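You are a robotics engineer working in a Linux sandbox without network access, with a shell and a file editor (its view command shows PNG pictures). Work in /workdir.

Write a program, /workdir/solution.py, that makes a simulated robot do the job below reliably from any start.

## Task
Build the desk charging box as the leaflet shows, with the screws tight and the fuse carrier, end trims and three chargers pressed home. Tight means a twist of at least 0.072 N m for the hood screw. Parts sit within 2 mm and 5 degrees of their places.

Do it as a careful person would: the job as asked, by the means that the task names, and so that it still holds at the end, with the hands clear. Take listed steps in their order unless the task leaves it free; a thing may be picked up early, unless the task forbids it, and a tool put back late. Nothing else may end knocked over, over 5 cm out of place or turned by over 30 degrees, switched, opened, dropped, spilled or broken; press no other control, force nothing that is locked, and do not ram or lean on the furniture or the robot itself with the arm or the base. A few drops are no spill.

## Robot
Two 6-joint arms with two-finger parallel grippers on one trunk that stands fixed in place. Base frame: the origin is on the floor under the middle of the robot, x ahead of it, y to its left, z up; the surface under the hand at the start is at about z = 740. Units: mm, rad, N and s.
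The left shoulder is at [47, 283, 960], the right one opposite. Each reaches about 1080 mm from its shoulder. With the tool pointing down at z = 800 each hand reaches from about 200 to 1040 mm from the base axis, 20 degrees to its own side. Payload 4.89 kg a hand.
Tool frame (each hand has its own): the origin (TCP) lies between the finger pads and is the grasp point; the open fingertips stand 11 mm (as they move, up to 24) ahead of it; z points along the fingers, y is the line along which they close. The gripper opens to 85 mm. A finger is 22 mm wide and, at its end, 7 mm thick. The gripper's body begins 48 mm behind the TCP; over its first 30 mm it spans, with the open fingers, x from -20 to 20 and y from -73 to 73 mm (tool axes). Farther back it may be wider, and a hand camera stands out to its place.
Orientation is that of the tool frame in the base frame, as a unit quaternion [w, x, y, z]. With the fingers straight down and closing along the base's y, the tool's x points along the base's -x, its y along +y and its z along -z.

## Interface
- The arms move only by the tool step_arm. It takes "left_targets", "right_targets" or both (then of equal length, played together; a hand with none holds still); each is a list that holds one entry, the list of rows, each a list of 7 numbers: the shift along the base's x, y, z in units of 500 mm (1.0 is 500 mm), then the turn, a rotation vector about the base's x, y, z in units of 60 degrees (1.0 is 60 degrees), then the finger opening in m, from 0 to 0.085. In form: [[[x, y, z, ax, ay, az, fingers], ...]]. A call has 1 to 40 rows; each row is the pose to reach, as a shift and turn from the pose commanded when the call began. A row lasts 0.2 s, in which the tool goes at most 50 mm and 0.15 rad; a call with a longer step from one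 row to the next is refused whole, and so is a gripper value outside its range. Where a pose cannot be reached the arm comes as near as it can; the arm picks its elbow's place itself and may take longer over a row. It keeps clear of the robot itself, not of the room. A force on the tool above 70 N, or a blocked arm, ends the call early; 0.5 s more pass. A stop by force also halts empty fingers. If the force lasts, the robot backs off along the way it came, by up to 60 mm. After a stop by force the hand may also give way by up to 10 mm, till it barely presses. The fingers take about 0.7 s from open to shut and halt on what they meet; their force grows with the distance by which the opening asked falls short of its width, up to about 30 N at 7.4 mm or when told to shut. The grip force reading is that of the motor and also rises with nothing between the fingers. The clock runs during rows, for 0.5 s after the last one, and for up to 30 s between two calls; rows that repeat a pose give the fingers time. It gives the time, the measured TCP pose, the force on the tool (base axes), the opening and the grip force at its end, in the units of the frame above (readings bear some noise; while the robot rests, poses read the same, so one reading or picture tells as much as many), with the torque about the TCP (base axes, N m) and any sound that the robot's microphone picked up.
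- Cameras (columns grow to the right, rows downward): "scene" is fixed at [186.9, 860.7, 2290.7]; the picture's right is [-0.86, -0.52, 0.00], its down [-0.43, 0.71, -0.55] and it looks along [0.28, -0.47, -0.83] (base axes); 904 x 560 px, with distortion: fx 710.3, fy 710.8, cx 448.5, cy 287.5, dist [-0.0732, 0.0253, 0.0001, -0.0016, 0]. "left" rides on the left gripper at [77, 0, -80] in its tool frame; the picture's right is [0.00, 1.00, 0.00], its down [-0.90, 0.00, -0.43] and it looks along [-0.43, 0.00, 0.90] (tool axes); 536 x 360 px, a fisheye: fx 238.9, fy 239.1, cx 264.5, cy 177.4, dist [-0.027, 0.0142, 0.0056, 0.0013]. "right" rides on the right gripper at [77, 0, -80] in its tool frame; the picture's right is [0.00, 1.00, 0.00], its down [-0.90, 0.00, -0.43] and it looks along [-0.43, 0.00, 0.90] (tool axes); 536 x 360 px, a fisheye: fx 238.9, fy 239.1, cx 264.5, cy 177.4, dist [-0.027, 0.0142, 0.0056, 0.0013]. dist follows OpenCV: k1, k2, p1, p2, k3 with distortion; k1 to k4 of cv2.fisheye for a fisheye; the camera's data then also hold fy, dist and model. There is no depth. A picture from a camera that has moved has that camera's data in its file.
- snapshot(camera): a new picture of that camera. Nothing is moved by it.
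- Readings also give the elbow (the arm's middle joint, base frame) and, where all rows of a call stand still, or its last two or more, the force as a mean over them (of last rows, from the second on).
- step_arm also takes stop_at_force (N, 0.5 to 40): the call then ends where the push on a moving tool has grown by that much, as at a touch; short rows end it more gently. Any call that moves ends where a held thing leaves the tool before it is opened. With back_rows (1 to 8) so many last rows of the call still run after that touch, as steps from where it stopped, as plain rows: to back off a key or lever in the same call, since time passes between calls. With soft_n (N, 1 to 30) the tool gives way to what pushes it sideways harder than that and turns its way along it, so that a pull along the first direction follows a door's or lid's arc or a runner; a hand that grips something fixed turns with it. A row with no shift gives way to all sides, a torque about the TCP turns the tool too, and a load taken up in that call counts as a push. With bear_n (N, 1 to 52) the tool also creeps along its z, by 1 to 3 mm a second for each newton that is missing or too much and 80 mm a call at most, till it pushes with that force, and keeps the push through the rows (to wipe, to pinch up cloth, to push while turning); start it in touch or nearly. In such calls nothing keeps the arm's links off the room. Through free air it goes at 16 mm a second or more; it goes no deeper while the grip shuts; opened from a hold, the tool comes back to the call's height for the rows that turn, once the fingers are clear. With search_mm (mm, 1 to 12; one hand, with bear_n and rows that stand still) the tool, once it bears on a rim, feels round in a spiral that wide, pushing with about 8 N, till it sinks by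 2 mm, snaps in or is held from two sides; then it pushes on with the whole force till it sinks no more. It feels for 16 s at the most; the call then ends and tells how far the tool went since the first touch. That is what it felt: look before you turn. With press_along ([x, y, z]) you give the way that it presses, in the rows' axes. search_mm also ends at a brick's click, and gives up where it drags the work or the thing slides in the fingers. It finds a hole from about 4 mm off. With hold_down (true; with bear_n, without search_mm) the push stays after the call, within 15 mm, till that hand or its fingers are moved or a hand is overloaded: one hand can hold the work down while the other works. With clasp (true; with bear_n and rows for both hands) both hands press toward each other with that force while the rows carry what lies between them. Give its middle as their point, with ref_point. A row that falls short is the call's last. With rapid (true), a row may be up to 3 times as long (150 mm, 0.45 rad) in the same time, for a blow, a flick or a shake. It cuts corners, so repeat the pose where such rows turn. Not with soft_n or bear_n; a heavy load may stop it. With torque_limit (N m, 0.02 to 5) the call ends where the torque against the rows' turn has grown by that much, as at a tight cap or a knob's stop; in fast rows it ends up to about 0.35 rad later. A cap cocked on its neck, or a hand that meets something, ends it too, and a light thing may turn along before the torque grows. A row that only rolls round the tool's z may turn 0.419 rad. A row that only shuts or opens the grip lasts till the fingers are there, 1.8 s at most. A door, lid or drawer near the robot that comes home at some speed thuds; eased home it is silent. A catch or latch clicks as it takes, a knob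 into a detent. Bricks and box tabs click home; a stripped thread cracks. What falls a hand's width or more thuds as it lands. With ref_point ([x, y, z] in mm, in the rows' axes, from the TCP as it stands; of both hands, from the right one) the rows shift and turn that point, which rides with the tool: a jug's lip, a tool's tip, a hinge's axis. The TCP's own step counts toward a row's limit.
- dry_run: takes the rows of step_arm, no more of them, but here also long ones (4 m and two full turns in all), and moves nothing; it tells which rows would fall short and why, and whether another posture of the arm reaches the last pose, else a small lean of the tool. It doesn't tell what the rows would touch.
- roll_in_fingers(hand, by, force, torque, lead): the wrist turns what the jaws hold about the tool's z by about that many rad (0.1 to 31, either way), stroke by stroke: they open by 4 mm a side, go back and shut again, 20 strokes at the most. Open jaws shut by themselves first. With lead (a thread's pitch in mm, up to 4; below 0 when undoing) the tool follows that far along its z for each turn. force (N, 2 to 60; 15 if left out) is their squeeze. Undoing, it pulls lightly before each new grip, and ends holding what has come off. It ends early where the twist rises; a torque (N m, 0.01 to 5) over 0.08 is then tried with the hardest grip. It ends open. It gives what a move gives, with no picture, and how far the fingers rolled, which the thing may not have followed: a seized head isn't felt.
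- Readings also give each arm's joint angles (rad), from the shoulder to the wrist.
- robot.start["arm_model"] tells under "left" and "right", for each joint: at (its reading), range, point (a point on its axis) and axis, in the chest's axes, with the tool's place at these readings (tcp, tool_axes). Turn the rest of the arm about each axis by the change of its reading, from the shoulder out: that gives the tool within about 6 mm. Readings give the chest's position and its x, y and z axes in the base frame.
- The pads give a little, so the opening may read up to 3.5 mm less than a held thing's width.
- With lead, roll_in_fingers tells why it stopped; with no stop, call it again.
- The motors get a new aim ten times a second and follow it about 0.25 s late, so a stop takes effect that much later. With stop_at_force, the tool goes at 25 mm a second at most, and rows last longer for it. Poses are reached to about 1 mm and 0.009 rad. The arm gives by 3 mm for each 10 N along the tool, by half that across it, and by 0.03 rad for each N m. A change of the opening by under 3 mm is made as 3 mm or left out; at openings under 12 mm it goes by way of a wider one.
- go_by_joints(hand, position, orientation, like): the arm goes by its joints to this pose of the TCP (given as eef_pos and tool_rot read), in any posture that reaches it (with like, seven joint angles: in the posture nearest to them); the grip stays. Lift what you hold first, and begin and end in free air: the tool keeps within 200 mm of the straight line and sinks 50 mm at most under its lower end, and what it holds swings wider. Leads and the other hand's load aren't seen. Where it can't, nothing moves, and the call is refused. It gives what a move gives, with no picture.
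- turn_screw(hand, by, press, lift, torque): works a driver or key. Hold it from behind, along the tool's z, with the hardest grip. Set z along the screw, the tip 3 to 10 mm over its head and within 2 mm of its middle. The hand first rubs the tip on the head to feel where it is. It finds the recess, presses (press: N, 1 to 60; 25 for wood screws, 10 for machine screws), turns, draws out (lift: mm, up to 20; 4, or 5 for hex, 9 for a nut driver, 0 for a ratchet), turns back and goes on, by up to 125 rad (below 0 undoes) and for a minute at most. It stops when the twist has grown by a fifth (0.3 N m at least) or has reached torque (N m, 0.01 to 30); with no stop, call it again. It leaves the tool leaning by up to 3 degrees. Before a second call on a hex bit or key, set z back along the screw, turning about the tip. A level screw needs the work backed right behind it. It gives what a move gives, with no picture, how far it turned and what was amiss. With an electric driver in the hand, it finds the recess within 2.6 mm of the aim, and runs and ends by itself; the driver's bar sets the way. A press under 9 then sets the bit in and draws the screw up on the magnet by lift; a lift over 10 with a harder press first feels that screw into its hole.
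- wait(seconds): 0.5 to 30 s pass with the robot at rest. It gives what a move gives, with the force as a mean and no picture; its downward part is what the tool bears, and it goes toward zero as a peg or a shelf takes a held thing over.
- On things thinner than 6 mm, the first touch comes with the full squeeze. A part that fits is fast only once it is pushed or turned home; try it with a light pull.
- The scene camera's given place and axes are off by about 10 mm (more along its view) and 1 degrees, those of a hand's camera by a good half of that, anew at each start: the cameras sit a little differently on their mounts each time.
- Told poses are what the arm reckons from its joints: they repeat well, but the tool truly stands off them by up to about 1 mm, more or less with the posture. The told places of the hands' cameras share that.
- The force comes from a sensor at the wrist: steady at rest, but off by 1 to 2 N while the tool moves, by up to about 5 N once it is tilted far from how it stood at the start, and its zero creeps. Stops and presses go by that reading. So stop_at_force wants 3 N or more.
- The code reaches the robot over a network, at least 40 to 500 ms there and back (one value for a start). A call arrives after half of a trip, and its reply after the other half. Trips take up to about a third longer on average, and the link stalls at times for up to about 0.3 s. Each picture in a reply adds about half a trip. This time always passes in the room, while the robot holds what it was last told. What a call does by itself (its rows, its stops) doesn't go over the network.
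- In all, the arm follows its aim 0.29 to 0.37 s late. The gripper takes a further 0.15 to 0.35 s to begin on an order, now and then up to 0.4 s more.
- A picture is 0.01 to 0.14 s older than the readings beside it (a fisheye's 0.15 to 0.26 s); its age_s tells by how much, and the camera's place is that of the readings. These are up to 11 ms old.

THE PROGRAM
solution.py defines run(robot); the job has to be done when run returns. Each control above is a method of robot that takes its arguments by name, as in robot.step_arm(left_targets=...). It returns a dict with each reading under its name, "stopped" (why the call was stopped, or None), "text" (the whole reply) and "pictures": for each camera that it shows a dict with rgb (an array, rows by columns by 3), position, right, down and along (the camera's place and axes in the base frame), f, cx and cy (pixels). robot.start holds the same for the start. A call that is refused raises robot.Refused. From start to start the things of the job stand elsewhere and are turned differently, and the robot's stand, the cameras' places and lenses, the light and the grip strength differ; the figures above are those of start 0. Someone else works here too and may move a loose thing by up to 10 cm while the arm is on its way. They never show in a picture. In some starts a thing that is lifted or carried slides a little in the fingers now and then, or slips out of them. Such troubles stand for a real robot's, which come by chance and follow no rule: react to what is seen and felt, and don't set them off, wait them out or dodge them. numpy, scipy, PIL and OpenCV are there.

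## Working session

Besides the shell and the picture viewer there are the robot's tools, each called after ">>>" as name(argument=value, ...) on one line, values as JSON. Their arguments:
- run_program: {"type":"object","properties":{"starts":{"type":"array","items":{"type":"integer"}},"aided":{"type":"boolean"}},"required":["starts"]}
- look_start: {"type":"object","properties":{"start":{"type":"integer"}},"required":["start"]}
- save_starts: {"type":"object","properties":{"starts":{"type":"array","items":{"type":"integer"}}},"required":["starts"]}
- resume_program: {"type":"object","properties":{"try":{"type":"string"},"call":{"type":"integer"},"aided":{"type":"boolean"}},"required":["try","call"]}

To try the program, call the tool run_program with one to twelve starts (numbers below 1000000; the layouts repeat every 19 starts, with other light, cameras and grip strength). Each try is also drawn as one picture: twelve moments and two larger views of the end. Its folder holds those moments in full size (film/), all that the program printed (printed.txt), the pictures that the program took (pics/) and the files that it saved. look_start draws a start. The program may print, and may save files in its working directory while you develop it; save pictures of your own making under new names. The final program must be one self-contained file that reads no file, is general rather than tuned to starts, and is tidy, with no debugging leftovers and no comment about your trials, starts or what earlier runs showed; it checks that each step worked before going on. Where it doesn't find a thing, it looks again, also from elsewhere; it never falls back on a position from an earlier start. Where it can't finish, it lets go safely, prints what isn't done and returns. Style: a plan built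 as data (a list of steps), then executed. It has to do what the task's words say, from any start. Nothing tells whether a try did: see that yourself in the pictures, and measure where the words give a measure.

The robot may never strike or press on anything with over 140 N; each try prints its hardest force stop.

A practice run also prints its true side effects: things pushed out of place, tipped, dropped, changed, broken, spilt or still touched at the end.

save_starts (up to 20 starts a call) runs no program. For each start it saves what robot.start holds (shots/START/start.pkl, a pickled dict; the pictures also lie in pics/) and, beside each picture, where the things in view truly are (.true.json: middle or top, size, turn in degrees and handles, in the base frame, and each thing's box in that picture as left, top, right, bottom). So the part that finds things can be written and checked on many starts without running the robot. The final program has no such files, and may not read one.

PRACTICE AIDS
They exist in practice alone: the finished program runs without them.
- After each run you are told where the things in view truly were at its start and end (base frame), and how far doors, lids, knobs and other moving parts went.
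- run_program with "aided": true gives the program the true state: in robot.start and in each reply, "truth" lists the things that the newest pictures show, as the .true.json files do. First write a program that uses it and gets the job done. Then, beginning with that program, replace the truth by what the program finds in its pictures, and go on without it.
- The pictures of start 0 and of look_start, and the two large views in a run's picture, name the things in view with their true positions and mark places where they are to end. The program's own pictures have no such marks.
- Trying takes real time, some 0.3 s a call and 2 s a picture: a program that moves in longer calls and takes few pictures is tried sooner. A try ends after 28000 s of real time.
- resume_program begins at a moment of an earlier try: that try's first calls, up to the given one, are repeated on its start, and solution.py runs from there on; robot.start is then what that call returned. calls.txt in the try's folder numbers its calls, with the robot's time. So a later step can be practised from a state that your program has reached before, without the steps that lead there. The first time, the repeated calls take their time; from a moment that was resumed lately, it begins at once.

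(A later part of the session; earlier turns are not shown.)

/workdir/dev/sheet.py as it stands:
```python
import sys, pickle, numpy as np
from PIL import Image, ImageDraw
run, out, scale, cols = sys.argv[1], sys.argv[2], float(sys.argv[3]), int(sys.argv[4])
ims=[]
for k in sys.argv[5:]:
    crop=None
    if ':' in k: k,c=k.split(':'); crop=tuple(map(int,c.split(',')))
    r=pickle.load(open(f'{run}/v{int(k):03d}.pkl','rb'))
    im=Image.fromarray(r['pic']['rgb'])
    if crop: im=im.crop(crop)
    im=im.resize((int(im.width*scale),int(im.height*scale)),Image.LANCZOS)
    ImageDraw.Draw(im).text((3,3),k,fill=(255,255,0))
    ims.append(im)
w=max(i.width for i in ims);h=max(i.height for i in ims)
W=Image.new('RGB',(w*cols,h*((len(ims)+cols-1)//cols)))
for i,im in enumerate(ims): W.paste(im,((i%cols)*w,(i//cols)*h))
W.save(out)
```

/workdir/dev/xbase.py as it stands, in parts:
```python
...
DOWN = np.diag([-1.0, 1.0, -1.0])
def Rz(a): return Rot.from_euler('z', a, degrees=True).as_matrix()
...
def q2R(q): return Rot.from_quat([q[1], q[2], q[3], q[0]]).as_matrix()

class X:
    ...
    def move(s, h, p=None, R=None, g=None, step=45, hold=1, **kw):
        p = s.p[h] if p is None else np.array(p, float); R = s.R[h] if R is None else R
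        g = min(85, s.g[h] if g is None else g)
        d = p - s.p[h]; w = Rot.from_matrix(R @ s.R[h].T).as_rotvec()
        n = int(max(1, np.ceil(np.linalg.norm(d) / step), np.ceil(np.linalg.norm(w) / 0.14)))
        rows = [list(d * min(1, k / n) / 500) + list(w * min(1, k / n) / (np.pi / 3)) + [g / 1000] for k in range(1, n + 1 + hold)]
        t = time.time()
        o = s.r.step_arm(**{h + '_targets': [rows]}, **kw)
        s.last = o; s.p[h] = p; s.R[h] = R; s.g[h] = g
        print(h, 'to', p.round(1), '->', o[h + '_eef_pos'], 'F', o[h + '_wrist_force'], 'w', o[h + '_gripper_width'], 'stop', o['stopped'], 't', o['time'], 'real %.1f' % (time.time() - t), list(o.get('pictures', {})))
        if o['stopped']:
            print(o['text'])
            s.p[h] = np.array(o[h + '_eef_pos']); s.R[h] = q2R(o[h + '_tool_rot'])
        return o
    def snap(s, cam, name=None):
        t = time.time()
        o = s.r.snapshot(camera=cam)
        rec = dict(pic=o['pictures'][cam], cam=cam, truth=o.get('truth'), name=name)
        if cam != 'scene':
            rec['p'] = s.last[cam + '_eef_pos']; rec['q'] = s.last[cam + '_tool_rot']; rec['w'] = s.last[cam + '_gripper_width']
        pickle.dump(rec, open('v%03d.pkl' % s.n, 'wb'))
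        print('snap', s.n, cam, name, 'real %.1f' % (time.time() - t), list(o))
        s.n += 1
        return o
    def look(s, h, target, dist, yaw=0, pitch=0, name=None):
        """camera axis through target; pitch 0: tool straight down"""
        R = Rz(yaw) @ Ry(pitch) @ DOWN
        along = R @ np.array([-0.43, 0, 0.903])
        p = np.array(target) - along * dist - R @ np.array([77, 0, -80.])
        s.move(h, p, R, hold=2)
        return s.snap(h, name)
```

View /workdir/pics/a.png

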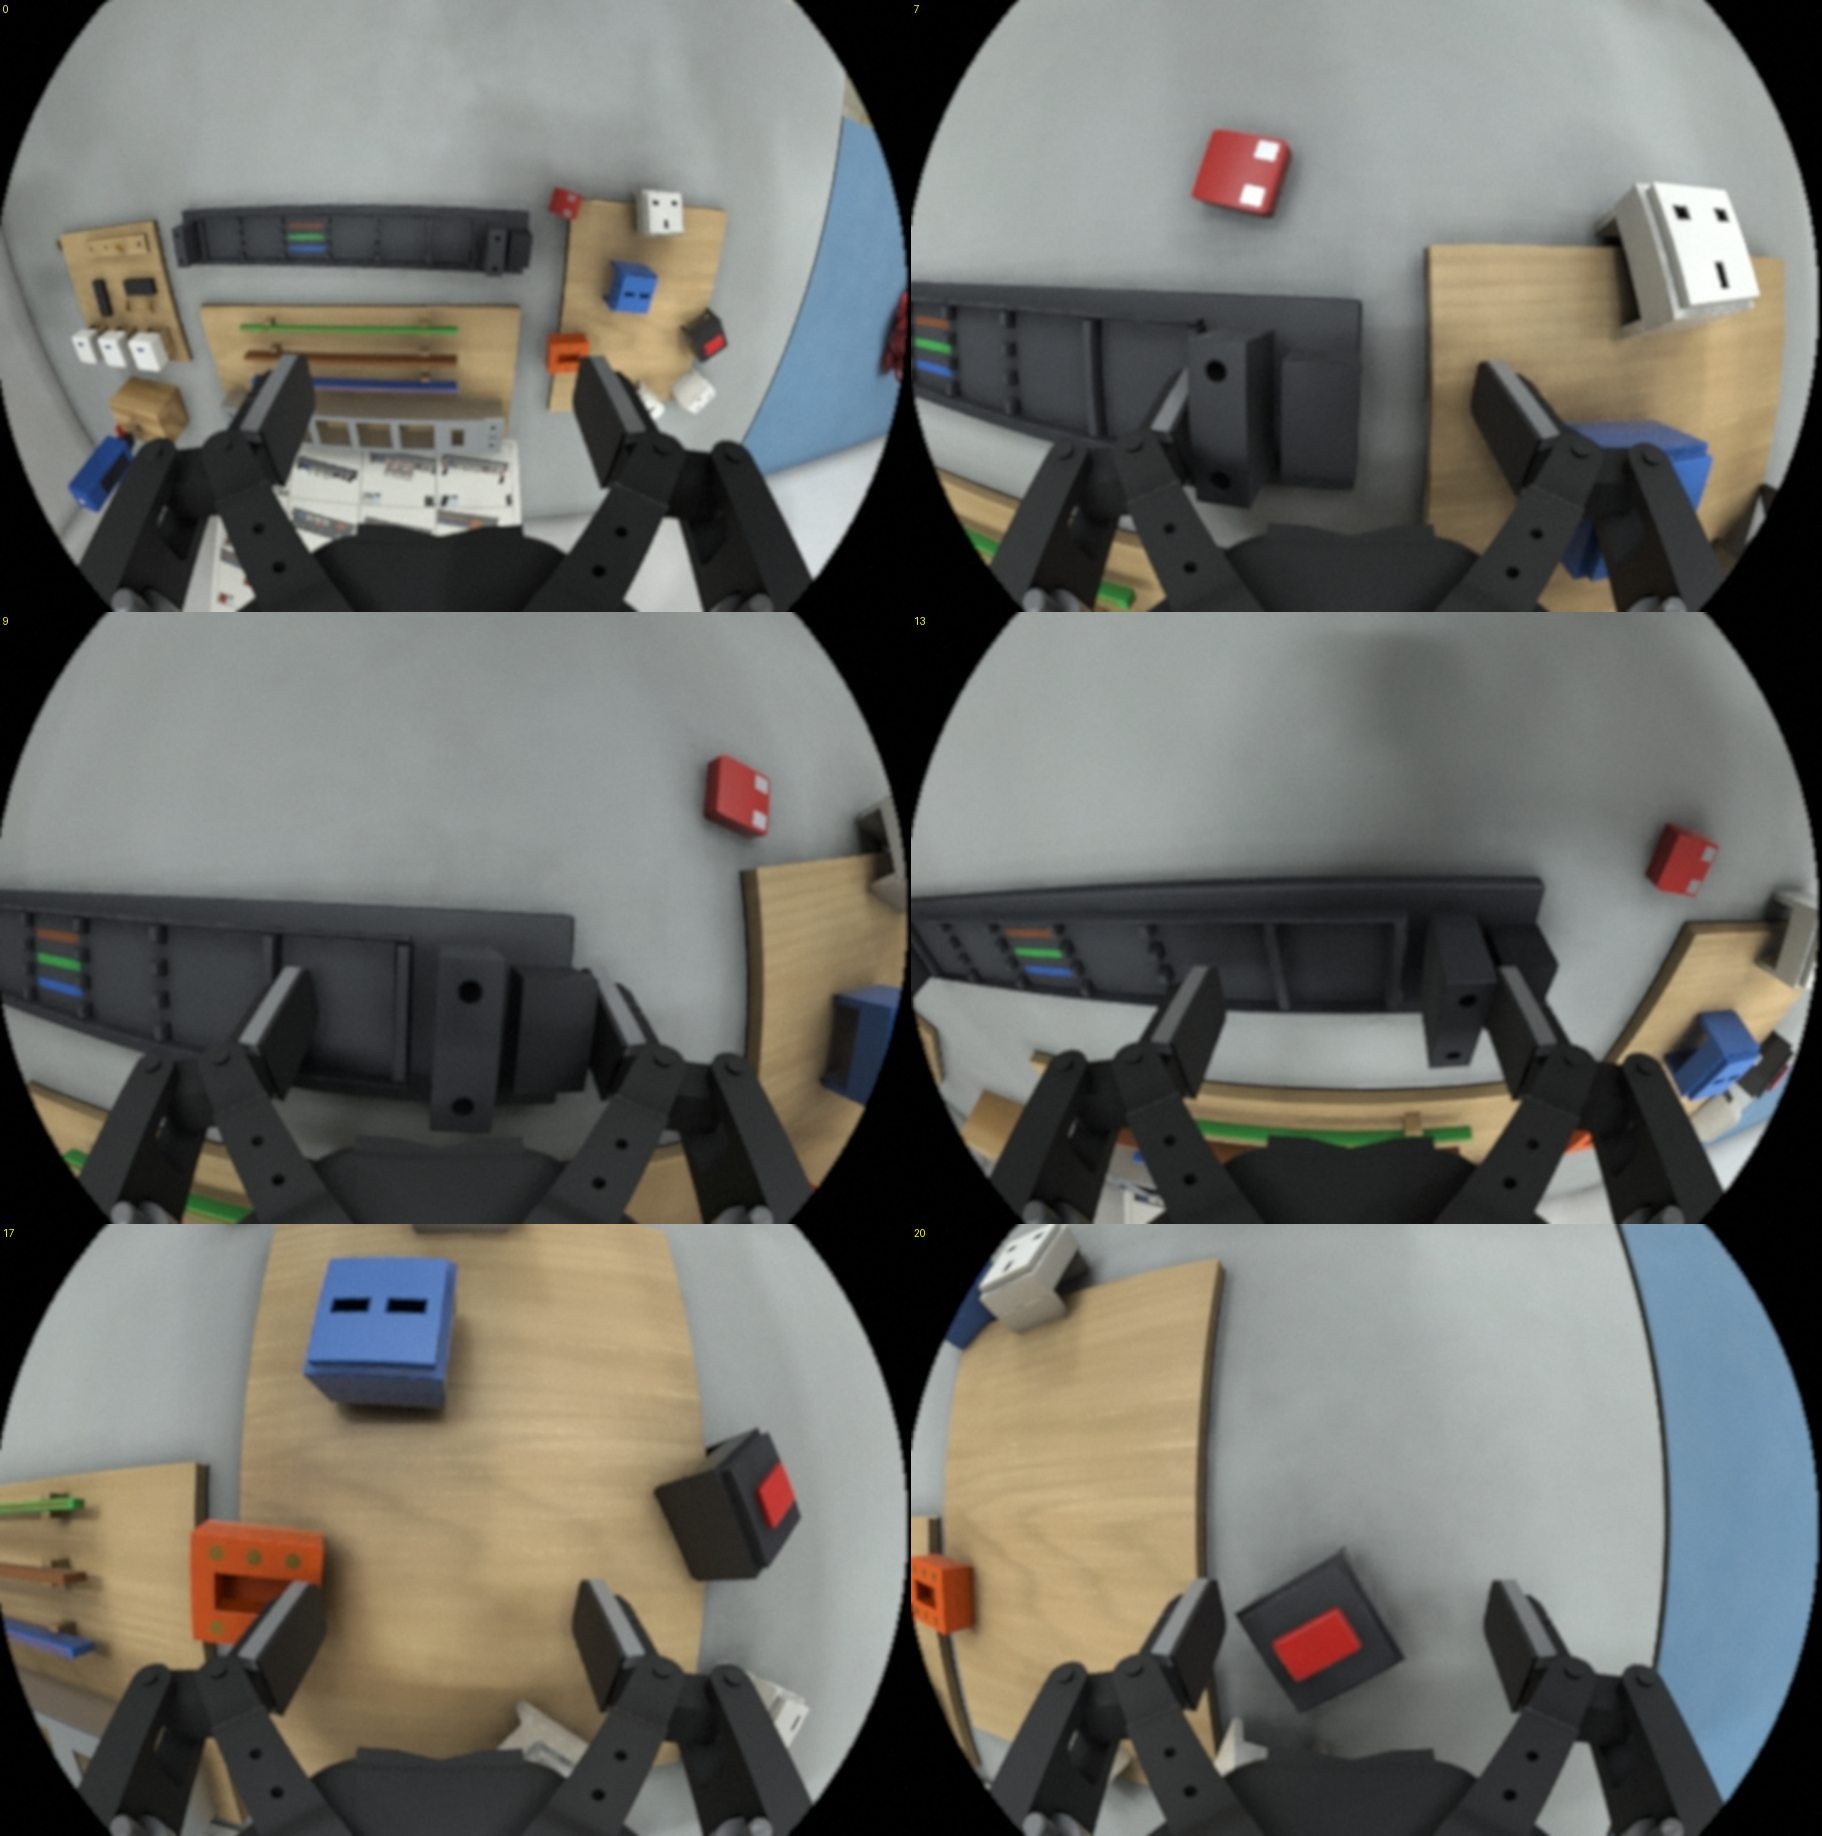

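View /workdir/runs/003_start1/film.png

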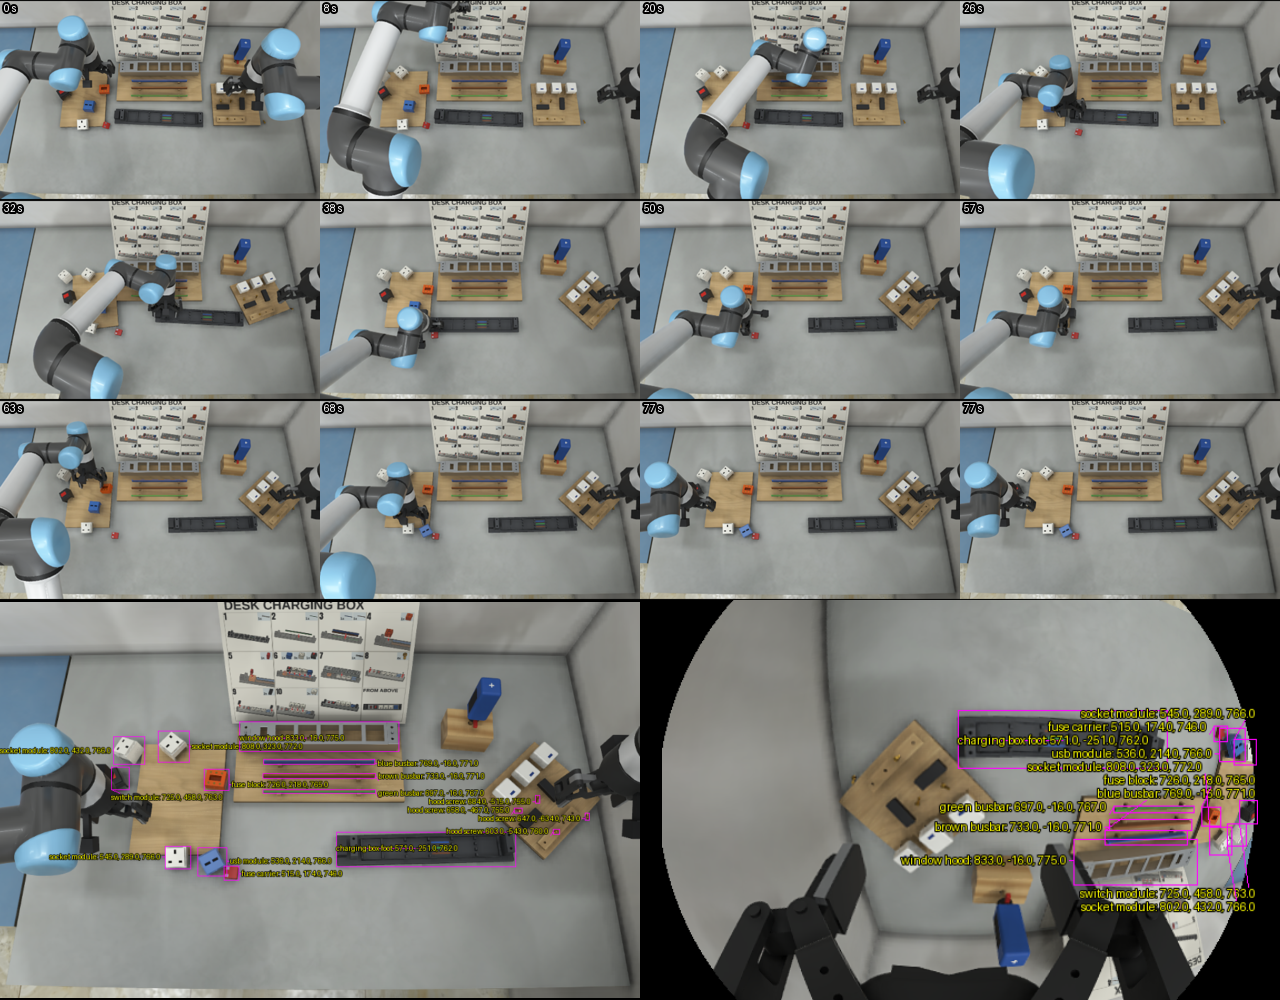

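```bash
cd /workdir; python3 - <<'E'
import pickle, cv2, numpy as np
for s in range(19):
    d=pickle.load(open(f'shots/{s}/start.pkl','rb'))
    out=[s]
    for c in ('left','right'):
        p=d['pictures'][c]; g=cv2.cvtColor(p['rgb'],cv2.COLOR_RGB2GRAY).astype(np.float32)
        gx=np.hypot(cv2.Sobel(g,-1,1,0),cv2.Sobel(g,-1,0,1))/8
        noise=np.median(np.abs(g-cv2.blur(g,(3,3)))[20:100,200:330])
        out+=[c,p['rgb'].shape[:2],p['f'],p['cx'],p['cy'],'sharp %.0f'%np.percentile(gx,99.5),'noise %.2f'%noise, np.median(p['rgb'][20:80,220:310].reshape(-1,3),0)]
    print(*out, d['pictures']['scene']['position'], d['pictures']['scene']['f'], d['chest position'])
E
ls -la runs/003_start1/film; python3 -c "
import pickle; r=pickle.load(open('/workdir/runs/003_start1/v000.pkl','rb')); print(r['truth'])"
```

```text
0 left (360, 536) 238.9 264.5 177.4 sharp 70 noise 0.67 [153. 156. 151.] right (360, 536) 238.9 264.5 177.4 sharp 67 noise 0.89 [169. 169. 161.] [ 186.9  860.7 2290.7] 710.3 [-0.1, -0.0, 960.1]
1 left (360, 536) 238.9 264.5 177.4 sharp 50 noise 0.78 [162. 160. 140.] right (360, 536) 238.9 264.5 177.4 sharp 61 noise 1.22 [146. 146. 142.] [ 281.9  -14.7 1819.5] 710.3 [-0.0, 0.2, 959.9]
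2 left (360, 536) 238.9 264.5 177.4 sharp 56 noise 1.11 [144. 152. 148.] right (360, 536) 238.9 264.5 177.4 sharp 69 noise 0.44 [171. 169. 164.] [-228.4  997.9 2074. ] 710.3 [0.0, -0.0, 960.0]
3 left (360, 536) 238.9 264.5 177.4 sharp 66 noise 0.67 [178. 187. 188.] right (360, 536) 238.9 264.5 177.4 sharp 61 noise 0.56 [121. 122. 119.] [ 248.4  717.5 1414.6] 655.0 [-0.0, -0.0, 960.2]
4 left (360, 536) 238.9 264.5 177.4 sharp 54 noise 0.67 [158. 159. 155.] right (360, 536) 238.9 264.5 177.4 sharp 47 noise 0.89 [135. 139. 138.] [ 537.7 -188.3 1850.3] 567.8 [0.0, 0.1, 960.0]
5 left (360, 536) 238.9 264.5 177.4 sharp 58 noise 0.78 [155. 144. 116.] right (360, 536) 238.9 264.5 177.4 sharp 63 noise 0.78 [133. 133. 128.] [ 267.   -73.  1801.3] 596.6 [-0.0, 0.2, 959.9]
6 left (360, 536) 238.9 264.5 177.4 sharp 40 noise 0.33 [153. 157. 148.] right (360, 536) 238.9 264.5 177.4 sharp 64 noise 0.67 [148. 145. 136.] [   3.8  869.2 2246.1] 710.3 [-0.0, -0.0, 960.1]
7 left (360, 536) 238.9 264.5 177.4 sharp 41 noise 0.56 [143. 144. 141.] right (360, 536) 238.9 264.5 177.4 sharp 46 noise 0.78 [159. 158. 149.] [ 180.2  826.1 2324.5] 710.3 [-0.0, 0.1, 960.0]
8 left (360, 536) 238.9 264.5 177.4 sharp 53 noise 0.44 [168. 165. 158.] right (360, 536) 238.9 264.5 177.4 sharp 40 noise 0.56 [147. 145. 137.] [ 198.  -290.  1678.9] 601.1 [-0.1, 0.1, 960.0]
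9 left (360, 536) 238.9 264.5 177.4 sharp 69 noise 0.67 [172. 179. 175.] right (360, 536) 238.9 264.5 177.4 sharp 50 noise 0.44 [145. 135. 121.] [ 186.   615.9 1398.1] 710.3 [0.1, 0.1, 959.9]
10 left (360, 536) 238.9 264.5 177.4 sharp 51 noise 1.22 [207. 198. 177.] right (360, 536) 238.9 264.5 177.4 sharp 77 noise 0.78 [167. 163. 140.] [ 171.2  639.5 1649.6] 710.3 [-0.1, 0.2, 959.8]
11 left (360, 536) 238.9 264.5 177.4 sharp 52 noise 0.78 [160. 167. 166.] right (360, 536) 238.9 264.5 177.4 sharp 39 noise 0.67 [149. 150. 146.] [ 241.4  996.1 1654.6] 710.3 [0.0, -0.1, 960.2]
12 left (360, 536) 238.9 264.5 177.4 sharp 52 noise 1.22 [133. 128. 110.] right (360, 536) 238.9 264.5 177.4 sharp 51 noise 0.44 [142. 144. 139.] [ 329.9  105.1 1832.4] 622.0 [-0.1, 0.1, 960.2]
13 left (360, 536) 238.9 264.5 177.4 sharp 57 noise 0.56 [140. 144. 139.] right (360, 536) 238.9 264.5 177.4 sharp 52 noise 0.56 [162. 162. 152.] [ 315.1 -373.9 2137.4] 710.3 [0.1, 0.0, 960.2]
14 left (360, 536) 238.9 264.5 177.4 sharp 52 noise 0.89 [138. 142. 141.] right (360, 536) 238.9 264.5 177.4 sharp 48 noise 0.33 [119. 123. 121.] [ 362.6  -29.7 1819.6] 616.1 [-0.1, 0.1, 959.9]
15 left (360, 536) 238.9 264.5 177.4 sharp 78 noise 1.22 [229. 235. 234.] right (360, 536) 238.9 264.5 177.4 sharp 39 noise 0.44 [124. 138. 141.] [  76.7  582.7 1269.3] 710.3 [0.1, 0.0, 960.0]
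16 left (360, 536) 238.9 264.5 177.4 sharp 55 noise 0.56 [172. 170. 164.] right (360, 536) 238.9 264.5 177.4 sharp 75 noise 1.00 [159. 170. 169.] [ 107.7 1012.7 2281.9] 710.3 [-0.2, 0.1, 960.0]
17 left (360, 536) 238.9 264.5 177.4 sharp 41 noise 0.44 [139. 141. 137.] right (360, 536) 238.9 264.5 177.4 sharp 73 noise 0.78 [150. 151. 143.] [ 380.8  264.7 1800.8] 710.3 [-0.1, -0.0, 959.9]
18 left (360, 536) 238.9 264.5 177.4 sharp 59 noise 0.89 [151. 168. 170.] right (360, 536) 238.9 264.5 177.4 sharp 57 noise 0.33 [141. 145. 141.] [ 104.5 1058.5 2113.5] 710.3 [0.0, -0.2, 960.1]
total 2880
drwxr-xr-x 2 agent agent   4096 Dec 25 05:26 .
drwxr-xr-x 4 agent agent   4096 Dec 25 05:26 ..
-rw-r--r-- 1 agent agent 246240 Jan  1  1970 00_0s.png
-rw-r--r-- 1 agent agent 247275 Jan  1  1970 01_8s.png
-rw-r--r-- 1 agent agent 241794 Jan  1  1970 02_20s.png
-rw-r--r-- 1 agent agent 237375 Jan  1  1970 03_26s.png
-rw-r--r-- 1 agent agent 246941 Jan  1  1970 04_32s.png
-rw-r--r-- 1 agent agent 241251 Jan  1  1970 05_38s.png
-rw-r--r-- 1 agent agent 240690 Jan  1  1970 06_50s.png
-rw-r--r-- 1 agent agent 240559 Jan  1  1970 07_57s.png
-rw-r--r-- 1 agent agent 248016 Jan  1  1970 08_63s.png
-rw-r--r-- 1 agent agent 239323 Jan  1  1970 09_68s.png
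-rw-r--r-- 1 agent agent 244857 Jan  1  1970 10_77s.png
-rw-r--r-- 1 agent agent 244493 Jan  1  1970 11_77s.png
[{'name': 'charging box foot', 'centre': [600.0, -14.0, 762.0], 'size': [392.0, 68.0, 44.0], 'yaw': -92.0, 'tilt': 0, 'foot_top_z': [740.0, 784.0]}, {'name': 'green busbar', 'centre': [697.0, -15.0, 767.0], 'size': [253.0, 5.0, 10.0], 'yaw': -90.0, 'tilt': 0, 'foot_top_z': [762.0, 772.0]}, {'name': 'brown busbar', 'centre': [733.0, -15.0, 771.0], 'size': [253.0, 5.0, 18.0], 'yaw': -90.0, 'tilt': 0, 'foot_top_z': [762.0, 780.0]}, {'name': 'blue busbar', 'centre': [769.0, -15.0, 771.0], 'size': [253.0, 5.0, 18.0], 'yaw': -90.0, 'tilt': 0, 'foot_top_z': [762.0, 780.0]}, {'name': 'fuse block', 'centre': [729.0, 235.0, 765.0], 'size': [38.0, 45.0, 26.0], 'yaw': -178.0, 'tilt': 0, 'foot_top_z': [752.0, 778.0]}, {'name': 'switch module', 'centre': [707.0, 418.0, 774.0], 'size': [45.0, 45.0, 45.0], 'yaw': 36.0, 'tilt': 0, 'foot_top_z': [752.0, 797.0]}, {'name': 'socket module', 'centre': [801.0, 438.0, 766.0], 'size': [45.0, 45.0, 41.0], 'yaw': 144.0, 'tilt': 17, 'foot_top_z': [740.0, 792.0]}, {'name': 'socket module', 'centre': [811.0, 349.0, 772.0], 'size': [45.0, 45.0, 41.0], 'yaw': 52.0, 'tilt': 0, 'foot_top_z': [752.0, 793.0]}, {'name': 'socket module', 'centre': [564.0, 315.0, 766.0], 'size': [45.0, 45.0, 41.0], 'yaw': -86.0, 'tilt': 17, 'foot_top_z': [740.0, 792.0]}, {'name': 'usb module', 'centre': [644.0, 294.0, 772.0], 'size': [45.0, 45.0, 41.0], 'yaw': -95.0, 'tilt': 0, 'foot_top_z': [752.0, 793.0]}, {'name': 'window hood', 'centre': [833.0, -15.0, 775.0], 'size': [364.0, 58.0, 46.0], 'yaw': -90.0, 'tilt': 0, 'foot_top_z': [752.0, 798.0]}, {'name': 'fuse carrier', 'centre': [562.0, 217.0, 754.0], 'size': [12.0, 26.0, 29.0], 'yaw': -102.0, 'tilt': 133, 'foot_top_z':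 [739.0, 768.0]}, {'name': 'hood screw', 'centre': [680.0, -294.0, 755.0], 'size': [9.0, 9.0, 16.0], 'yaw': 54.0, 'tilt': 78, 'foot_top_z': [748.0, 763.0]}, {'name': 'hood screw', 'centre': [590.0, -314.0, 760.0], 'size': [9.0, 9.0, 16.0], 'yaw': -90.0, 'tilt': 0, 'foot_top_z': [752.0, 768.0]}, {'name': 'hood screw', 'centre': [676.0, -339.0, 755.0], 'size': [9.0, 9.0, 16.0], 'yaw': -144.0, 'tilt': 78, 'foot_top_z': [748.0, 763.0]}, {'name': 'hood screw', 'centre': [582.0, -486.0, 743.0], 'size': [9.0, 9.0, 16.0], 'yaw': -38.0, 'tilt': 78, 'foot_top_z': [736.0, 751.0]}]
```

```bash
cd /workdir; python3 - <<'E'
s=open('dev/xbase.py').read()
s=s.replace("""        if o['stopped']:
            print(o['text'])
            s.p[h] = np.array(o[h + '_eef_pos']); s.R[h] = q2R(o[h + '_tool_rot'])
""","""        dev = np.linalg.norm(np.array(o[h + '_eef_pos']) - p)
        if o['stopped'] or dev > 2.5:
            print([l for l in o['text'].split('\\n') if not l.startswith(('left_', 'right_', 'chest', 'time'))])
        if kw.get('keep') is None:
            s.p[h] = np.array(o[h + '_eef_pos']); s.R[h] = q2R(o[h + '_tool_rot'])
""")
s=s.replace("rec['w'] = s.last[cam + '_gripper_width']","rec['w'] = s.last[cam + '_gripper_width']; rec['j'] = s.last[cam + '_joint angles']")
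s=s.replace("'real %.1f' % (time.time() - t), list(o))","'real %.1f' % (time.time() - t))")
s=s.replace("""        s.move(h, p, R, hold=2)
""","""        if p[2] < 805: p = p - along * (805 - p[2]) / -along[2]
        s.move(h, p, R, hold=2)
""")
open('dev/xbase.py','w').write(s)
E
cat > dev/x2.py <<'E'
def run(robot):
    x = X(robot)
    x.move('right', [560, -450, 1080])
    for yaw, pitch, d in ((0,0,260),(0,25,260),(0,45,260),(45,10,260),(90,0,260),(90,25,260),(135,25,260),(45,25,340),(-45,10,260),(-90,0,260),(-90,25,260),(-135,25,260),(0,-20,260)):
        x.look('left', [780, 300, 752], d, yaw, pitch, 'cal')
    x.move('left', [700, 300, 950], DOWN)
    for t in ([685, 438, 761], [676, 358, 772], [744, 365, 774], [769, 297, 772], [797, 226, 756], [918, 203, 768], [924, 361, 772]):
        for yaw in (0, 70, -70):
            R = Rz(yaw) @ DOWN
            p = np.array([t[0], t[1], 825]) - R @ np.array([45, 0, 0])
            x.move('left', p, R, hold=2); x.snap('left', 'part')
    x.move('left', [700, 300, 900], DOWN)
    for y in (190, 140, 90, 40, -10, -60, -110, -160, -200):
        x.move('left', [672 + 0.07 * y + 60, y, 805], DOWN, hold=2); x.snap('left', 'foot')
    x.move('left', [700, -150, 880], DOWN)
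    for y in (-170, -80, 0, 80, 170):
        x.look('left', [672 + 0.07 * y, y, 752], 170, 0, -25, 'footside')
    x.move('left', [700, 150, 900], DOWN)
    for y in (170, 60, -60, -170):
        x.look('left', [672 + 0.07 * y, y, 752], 180, -90, 0, 'footalong')
    x.move('left', [700, 0, 900], DOWN)
    for y in (110, -15, -140):
        x.move('left', [870, y, 825], DOWN, hold=2); x.snap('left', 'bars')
    for y in (110, -15):
        x.look('left', [833, y, 770], 170, 0, -25, 'barside')
    x.move('left', [800, 0, 900], DOWN)
    for y in (140, 60, -15):
        x.look('left', [933, y, 790], 150, 0, 0, 'hood')
    x.move('left', [600, 400, 1000], DOWN)
    x.move('right', [650, -400, 1000], DOWN)
    for yaw, pitch, d in ((0,0,260),(0,25,260),(0,45,260),(45,10,260),(90,0,260),(90,25,260),(45,25,340),(-45,10,260),(-90,0,260),(-90,25,260),(0,-20,260)):
        x.look('right', [720, -330, 752], d, yaw, pitch, 'cal')
    x.move('right', [700, -350, 900], DOWN)
    for t in ([690, -290], [690, -360], [651, -459], [746, -302], [746, -397]):
        for yaw in (0, 70, -70):
            R = Rz(yaw) @ DOWN
            p = np.array([t[0], t[1], 822]) - R @ np.array([45, 0, 0])
            x.move('right', p, R, hold=2); x.snap('right', 'part')
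    x.move('right', [700, -350, 900], DOWN)
    for y in (-295, -360):
        x.look('right', [826, y, 770], 190, 0, -30, 'charger')
    x.look('right', [826, -295, 790], 150, 0, 10, 'charger')
    x.move('right', [700, -350, 950], DOWN)
    x.look('right', [930, -320, 870], 250, 0, -45, 'driver')
    x.look('right', [930, -320, 870], 250, 40, -45, 'driver')
    x.look('right', [930, -320, 870], 250, -40, -45, 'driver')
    x.move('right', [750, -320, 1080], DOWN)
    x.look('right', [930, -320, 950], 220, 0, 0, 'driver')
    for y in (-170, -90):
        x.look('right', [933, y, 790], 170, 0, 0, 'hood') if x.move('right', [800, -150, 1050 if y < -100 else 900], DOWN) else 0
    x.move('right', [700, -150, 1000], DOWN)
    x.snap('scene')
E
cat dev/xbase.py dev/x2.py > solution.py
```

```text
(no output)
```

>>> run_program(starts=[0], aided=true)

```text
start 0: the program ran to its end; ended at 291 s after 207 calls; force stops 0; side effects: none; picture: runs/004_start0/film.png
truly, at the start (base frame, mm): charging box foot middle [672.0, 4.0, 762.0], turned -94.0 degrees; green busbar middle [797.0, -15.0, 767.0], turned -90.0 degrees; brown busbar middle [833.0, -15.0, 771.0], turned -90.0 degrees; blue busbar middle [869.0, -15.0, 771.0], turned -90.0 degrees; fuse block middle [685.0, 438.0, 761.0], turned -110.0 degrees; switch module middle [744.0, 365.0, 774.0], turned -91.0 degrees; socket module middle [676.0, 358.0, 772.0], turned -128.0 degrees; socket module middle [924.0, 361.0, 772.0], turned -175.0 degrees; socket module middle [918.0, 203.0, 768.0], turned -79.0 degrees; usb module middle [769.0, 297.0, 772.0], turned 105.0 degrees; window hood middle [933.0, -15.0, 775.0], turned -90.0 degrees; fuse carrier middle [797.0, 226.0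, 756.0], turned -87.0 degrees; hood screw middle [651.0, -459.0, 743.0], turned 125.0 degrees; end trim middle [746.0, -302.0, 758.0], turned 0.0 degrees; end trim middle [746.0, -397.0, 758.0], turned 0.0 degrees; cube charger middle [826.0, -295.0, 778.0], turned -90.0 degrees
truly, at the end (base frame, mm): charging box foot middle [672.0, 4.0, 762.0], turned -94.0 degrees; green busbar middle [797.0, -15.0, 767.0], turned -90.0 degrees; brown busbar middle [833.0, -15.0, 771.0], turned -90.0 degrees; blue busbar middle [869.0, -15.0, 771.0], turned -90.0 degrees; fuse block middle [685.0, 438.0, 761.0], turned -110.0 degrees; switch module middle [744.0, 365.0, 774.0], turned -91.0 degrees; socket module middle [676.0, 358.0, 772.0], turned -128.0 degrees; socket module middle [924.0, 361.0, 772.0], turned -175.0 degrees; socket module middle [918.0, 203.0, 768.0], turned -79.0 degrees; usb module middle [769.0, 297.0, 772.0], turned 105.0 degrees; window hood middle [933.0, -15.0, 775.0], turned -90.0 degrees; fuse carrier middle [797.0, 226.0, 756.0], turned -87.0 degrees; hood screw middle [689.0, -316.0, 760.0], turned -90.0 degrees; hood screw middle [689.0, -350.0, 760.0], turned -90.0 degrees; hood screw middle [651.0, -459.0, 743.0], turned 125.0 degrees; end trim middle [746.0, -302.0, 758.0], turned 0.0 degrees
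.5] w 85.3 stop None t 257.7 real 1.9 []
snap 85 right part real 0.7
right to [ 700. -350.  900.] -> [700.5, -349.7, 900.0] F [-0.3, -0.3, -0.3] w 85.3 stop None t 260.5 real 1.2 []
right to [ 776.1 -295.   847. ] -> [775.8, -294.8, 847.2] F [-0.5, -0.1, 0.6] w 85.3 stop None t 262.4 real 1.1 []
snap 86 right charger real 0.6
right to [ 776.1 -360.   847. ] -> [776.0, -359.9, 847.3] F [-0.1, 0.5, 0.0] w 85.3 stop None t 264.1 real 0.6 []
snap 87 right charger real 0.6
right to [ 847.9 -295.   842.4] -> [847.7, -295.1, 841.7] F [-2.1, 0.1, 0.9] w 85.3 stop None t 266.3 real 1.0 []
snap 88 right charger real 0.7
right to [ 700. -350.  950.] -> [700.3, -350.2, 950.5] F [-0.5, 0.7, 0.1] w 85.3 stop None t 268.3 real 0.9 []
right to [ 805.4 -320.   951.5] -> [805.2, -319.8, 951.0] F [-1.1, 0.9, 0.1] w 85.3 stop None t 270.7 real 0.9 []
snap 89 right driver real 0.7
right to [ 834.5 -400.1  951.5] -> [834.6, -400.8, 952.1] F [-1.2, 1.1, -0.8] w 85.3 stop None t 272.9 real 1.0 []
snap 90 right driver real 0.7
right to [ 834.5 -239.9  951.5] -> [834.4, -239.6, 951.6] F [0.1, -0.9, 0.5] w 85.3 stop None t 276.1 real 1.2 []
snap 91 right driver real 1.0
right to [ 750. -320. 1080.] -> [749.9, -319.6, 1080.2] F [-0.6, 0.0, 0.4] w 85.3 stop None t 278.8 real 1.0 []
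right to [ 912.4 -320.  1068.7] -> [904.5, -320.1, 1068.3] F [-0.4, -0.1, -0.2] w 85.3 stop None t 280.5 real 0.7 []
['right hand out of reach, approached as far as the arm can: row 4 (row 4: joint 3 at its end (1 is at the shoulder); short by 9.0 mm and 0.0 rad)', "right joints allow a turn about the tool's z of: [2.967, -2.967]"]
snap 92 right driver real 0.7
right to [ 800. -150. 1050.] -> [799.0, -150.4, 1049.9] F [-1.2, 0.1, 0.0] w 85.3 stop None t 282.6 real 0.9 []
right to [ 936.9 -170.   863.5] -> [937.2, -170.0, 863.6] F [-0.5, 0.7, -0.3] w 85.3 stop None t 284.9 real 0.9 []
snap 93 right hood real 0.7
right to [ 800. -150.  900.] -> [800.0, -149.4, 899.9] F [-0.2, 0.2, 0.1] w 85.3 stop None t 286.9 real 0.7 []
right to [936.9 -90.  863.5] -> [915.2, -99.4, 868.7] F [-0.6, -0.5, 0.8] w 85.3 stop None t 288.5 real 0.7 []
['right hand out of reach, approached as far as the arm can: row 4 (row 4: joint 3 at its end (1 is at the shoulder); short by 24.0 mm and 0.0 rad)', "right joints allow a turn about the tool's z of: [2.793, -3.142]"]
snap 94 right hood real 0.7
right to [ 700. -150. 1000.] -> [699.9, -150.5, 999.6] F [-0.7, 0.0, 0.1] w 85.3 stop None t 290.9 real 1.1 []
snap 95 scene None real 1.3
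```

```bash
cd /workdir; grep -c . runs/004_start0/printed.txt; grep -B1 "reach\|short" runs/004_start0/printed.txt | cut -c1-220 | head -20; python3 dev/sheet.py runs/004_start0 pics/a.png 1.7 2 34 36 38 40 42 43
```

```text
216
left to [864.8 300.  886.1] -> [824.2, 299.8, 903.1] F [-0.6, -0.1, 0.4] w 85.3 stop None t 7.5 real 0.4 []
['left hand out of reach, approached as far as the arm can: row 1 (row 1: joint 3 at its end (1 is at the shoulder); short by 8.0 mm and 0.052 rad)', "left joints allow a turn about the tool's z of: [2.967, -2.967]"]
--
left to [963. 203. 825.] -> [954.1, 202.2, 824.9] F [-0.8, -0.2, -0.4] w 85.3 stop None t 94.0 real 0.9 []
['left hand out of reach, approached as far as the arm can: row 9 (row 9: joint 3 at its end (1 is at the shoulder); short by 9.0 mm and 0.052 rad)', "left joints allow a turn about the tool's z of: [2.967, -2.967]"]
--
left to [ 870. -140.  825.] -> [869.1, -18.2, 824.9] F [-0.4, -0.2, -0.5] w 85.3 stop None t 160.6 real 0.4 []
['left hand out of reach, approached as far as the arm can: row 1 (row 1: joint 3 at its end (1 is at the shoulder); short by 38.0 mm and 0.0 rad)', "left joints allow a turn about the tool's z of: [3.316, -2.618]"]
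--
left to [945.5 140.  845.4] -> [929.6, 126.6, 851.4] F [-0.9, -0.2, -0.3] w 85.3 stop None t 168.5 real 0.8 []
['left hand out of reach, approached as far as the arm can: row 5 (row 5: joint 3 at its end (1 is at the shoulder); short by 22.0 mm and 0.0 rad)', "left joints allow a turn about the tool's z of: [3.142, -2.793]"]
--
left to [945.5  60.  845.4] -> [929.1, 122.6, 850.5] F [-0.3, 0.2, -0.4] w 85.3 stop None t 169.6 real 0.4 []
['left hand out of reach, approached as far as the arm can: row 1 (row 1: joint 3 at its end (1 is at the shoulder); short by 31.0 mm and 0.0 rad)', "left joints allow a turn about the tool's z of: [3.142, -2.793]"]
--
left to [945.5 -15.  845.4] -> [928.5, 117.5, 849.7] F [-0.2, -0.1, -0.3] w 85.3 stop None t 170.6 real 0.5 []
['left hand out of reach, approached as far as the arm can: row 1 (row 1: joint 3 at its end (1 is at the shoulder); short by 30.0 mm and 0.0 rad)', "left joints allow a turn about the tool's z of: [3.142, -2.793]"]
--
right to [ 804.8 -330.   886.1] -> [789.4, -330.5, 892.8] F [-1.0, 0.0, 0.3] w 85.3 stop None t 181.1 real 0.6 []
['right hand out of reach, approached as far as the arm can: row 3 (row 3: joint 3 at its end (1 is at the shoulder); short by 18.0 mm and 0.105 rad)', "right joints allow a turn about the tool's z of: [2.967, -2.967]"]
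```

View /workdir/pics/a.png

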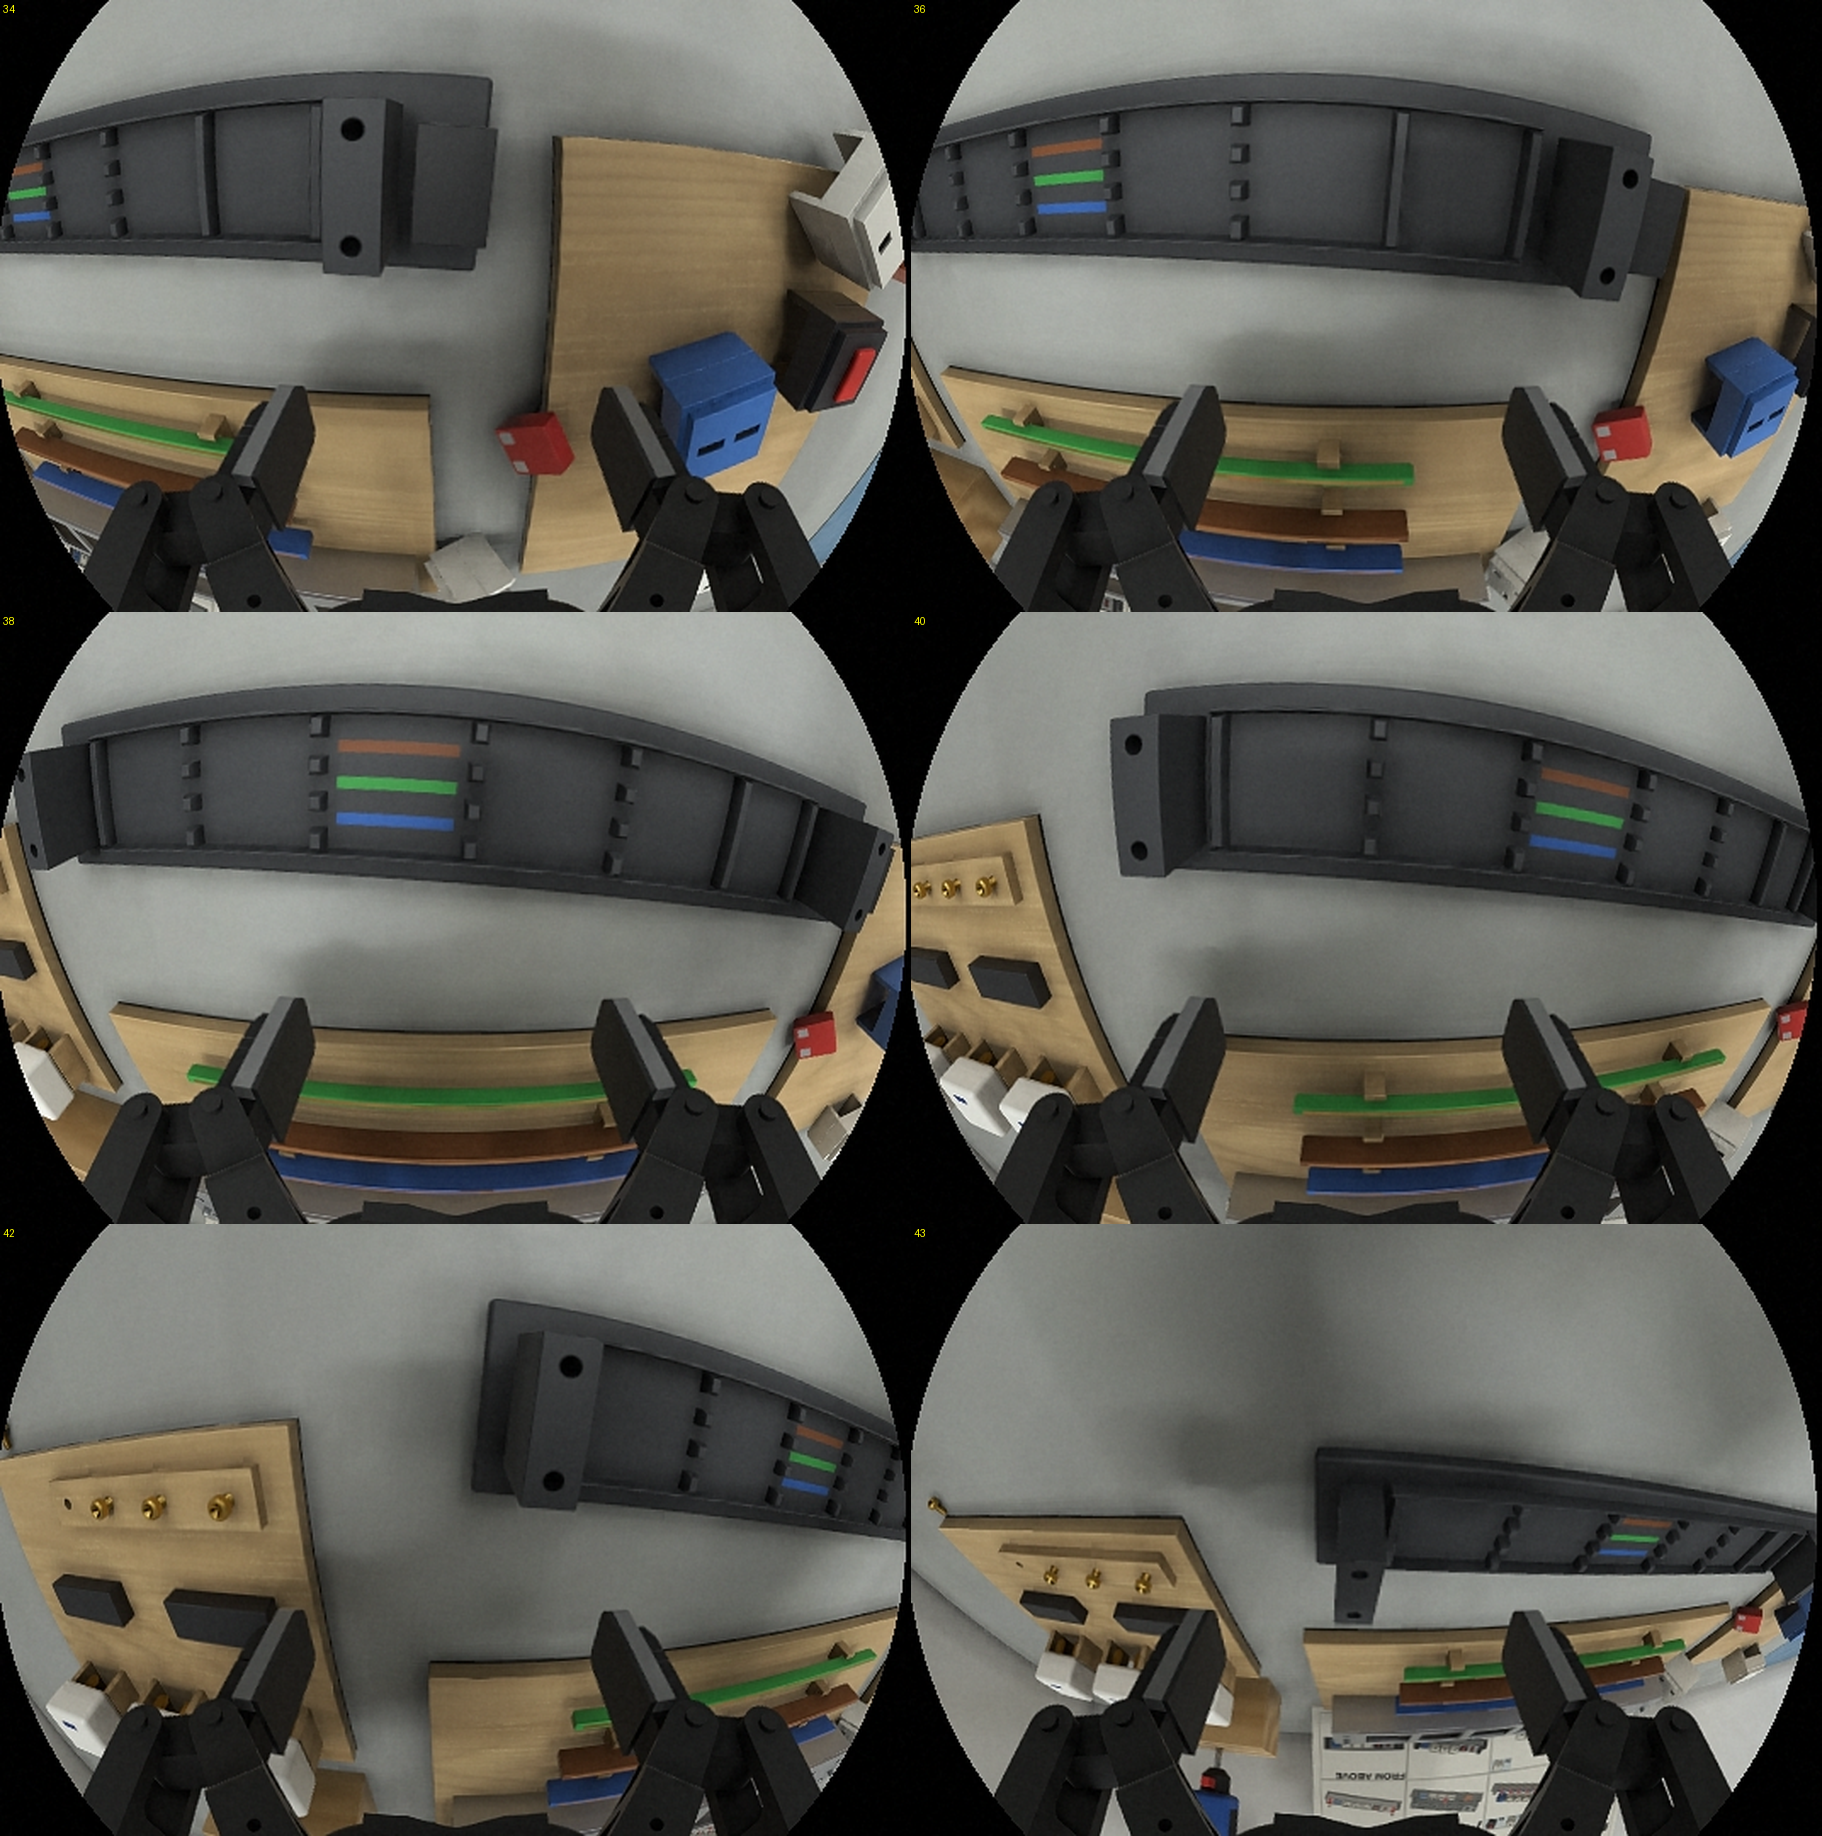

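```bash
cd /workdir; python3 dev/sheet.py runs/004_start0 pics/a.png 1.7 2 74 77 86 88 89 92
```

```text
(no output)
```

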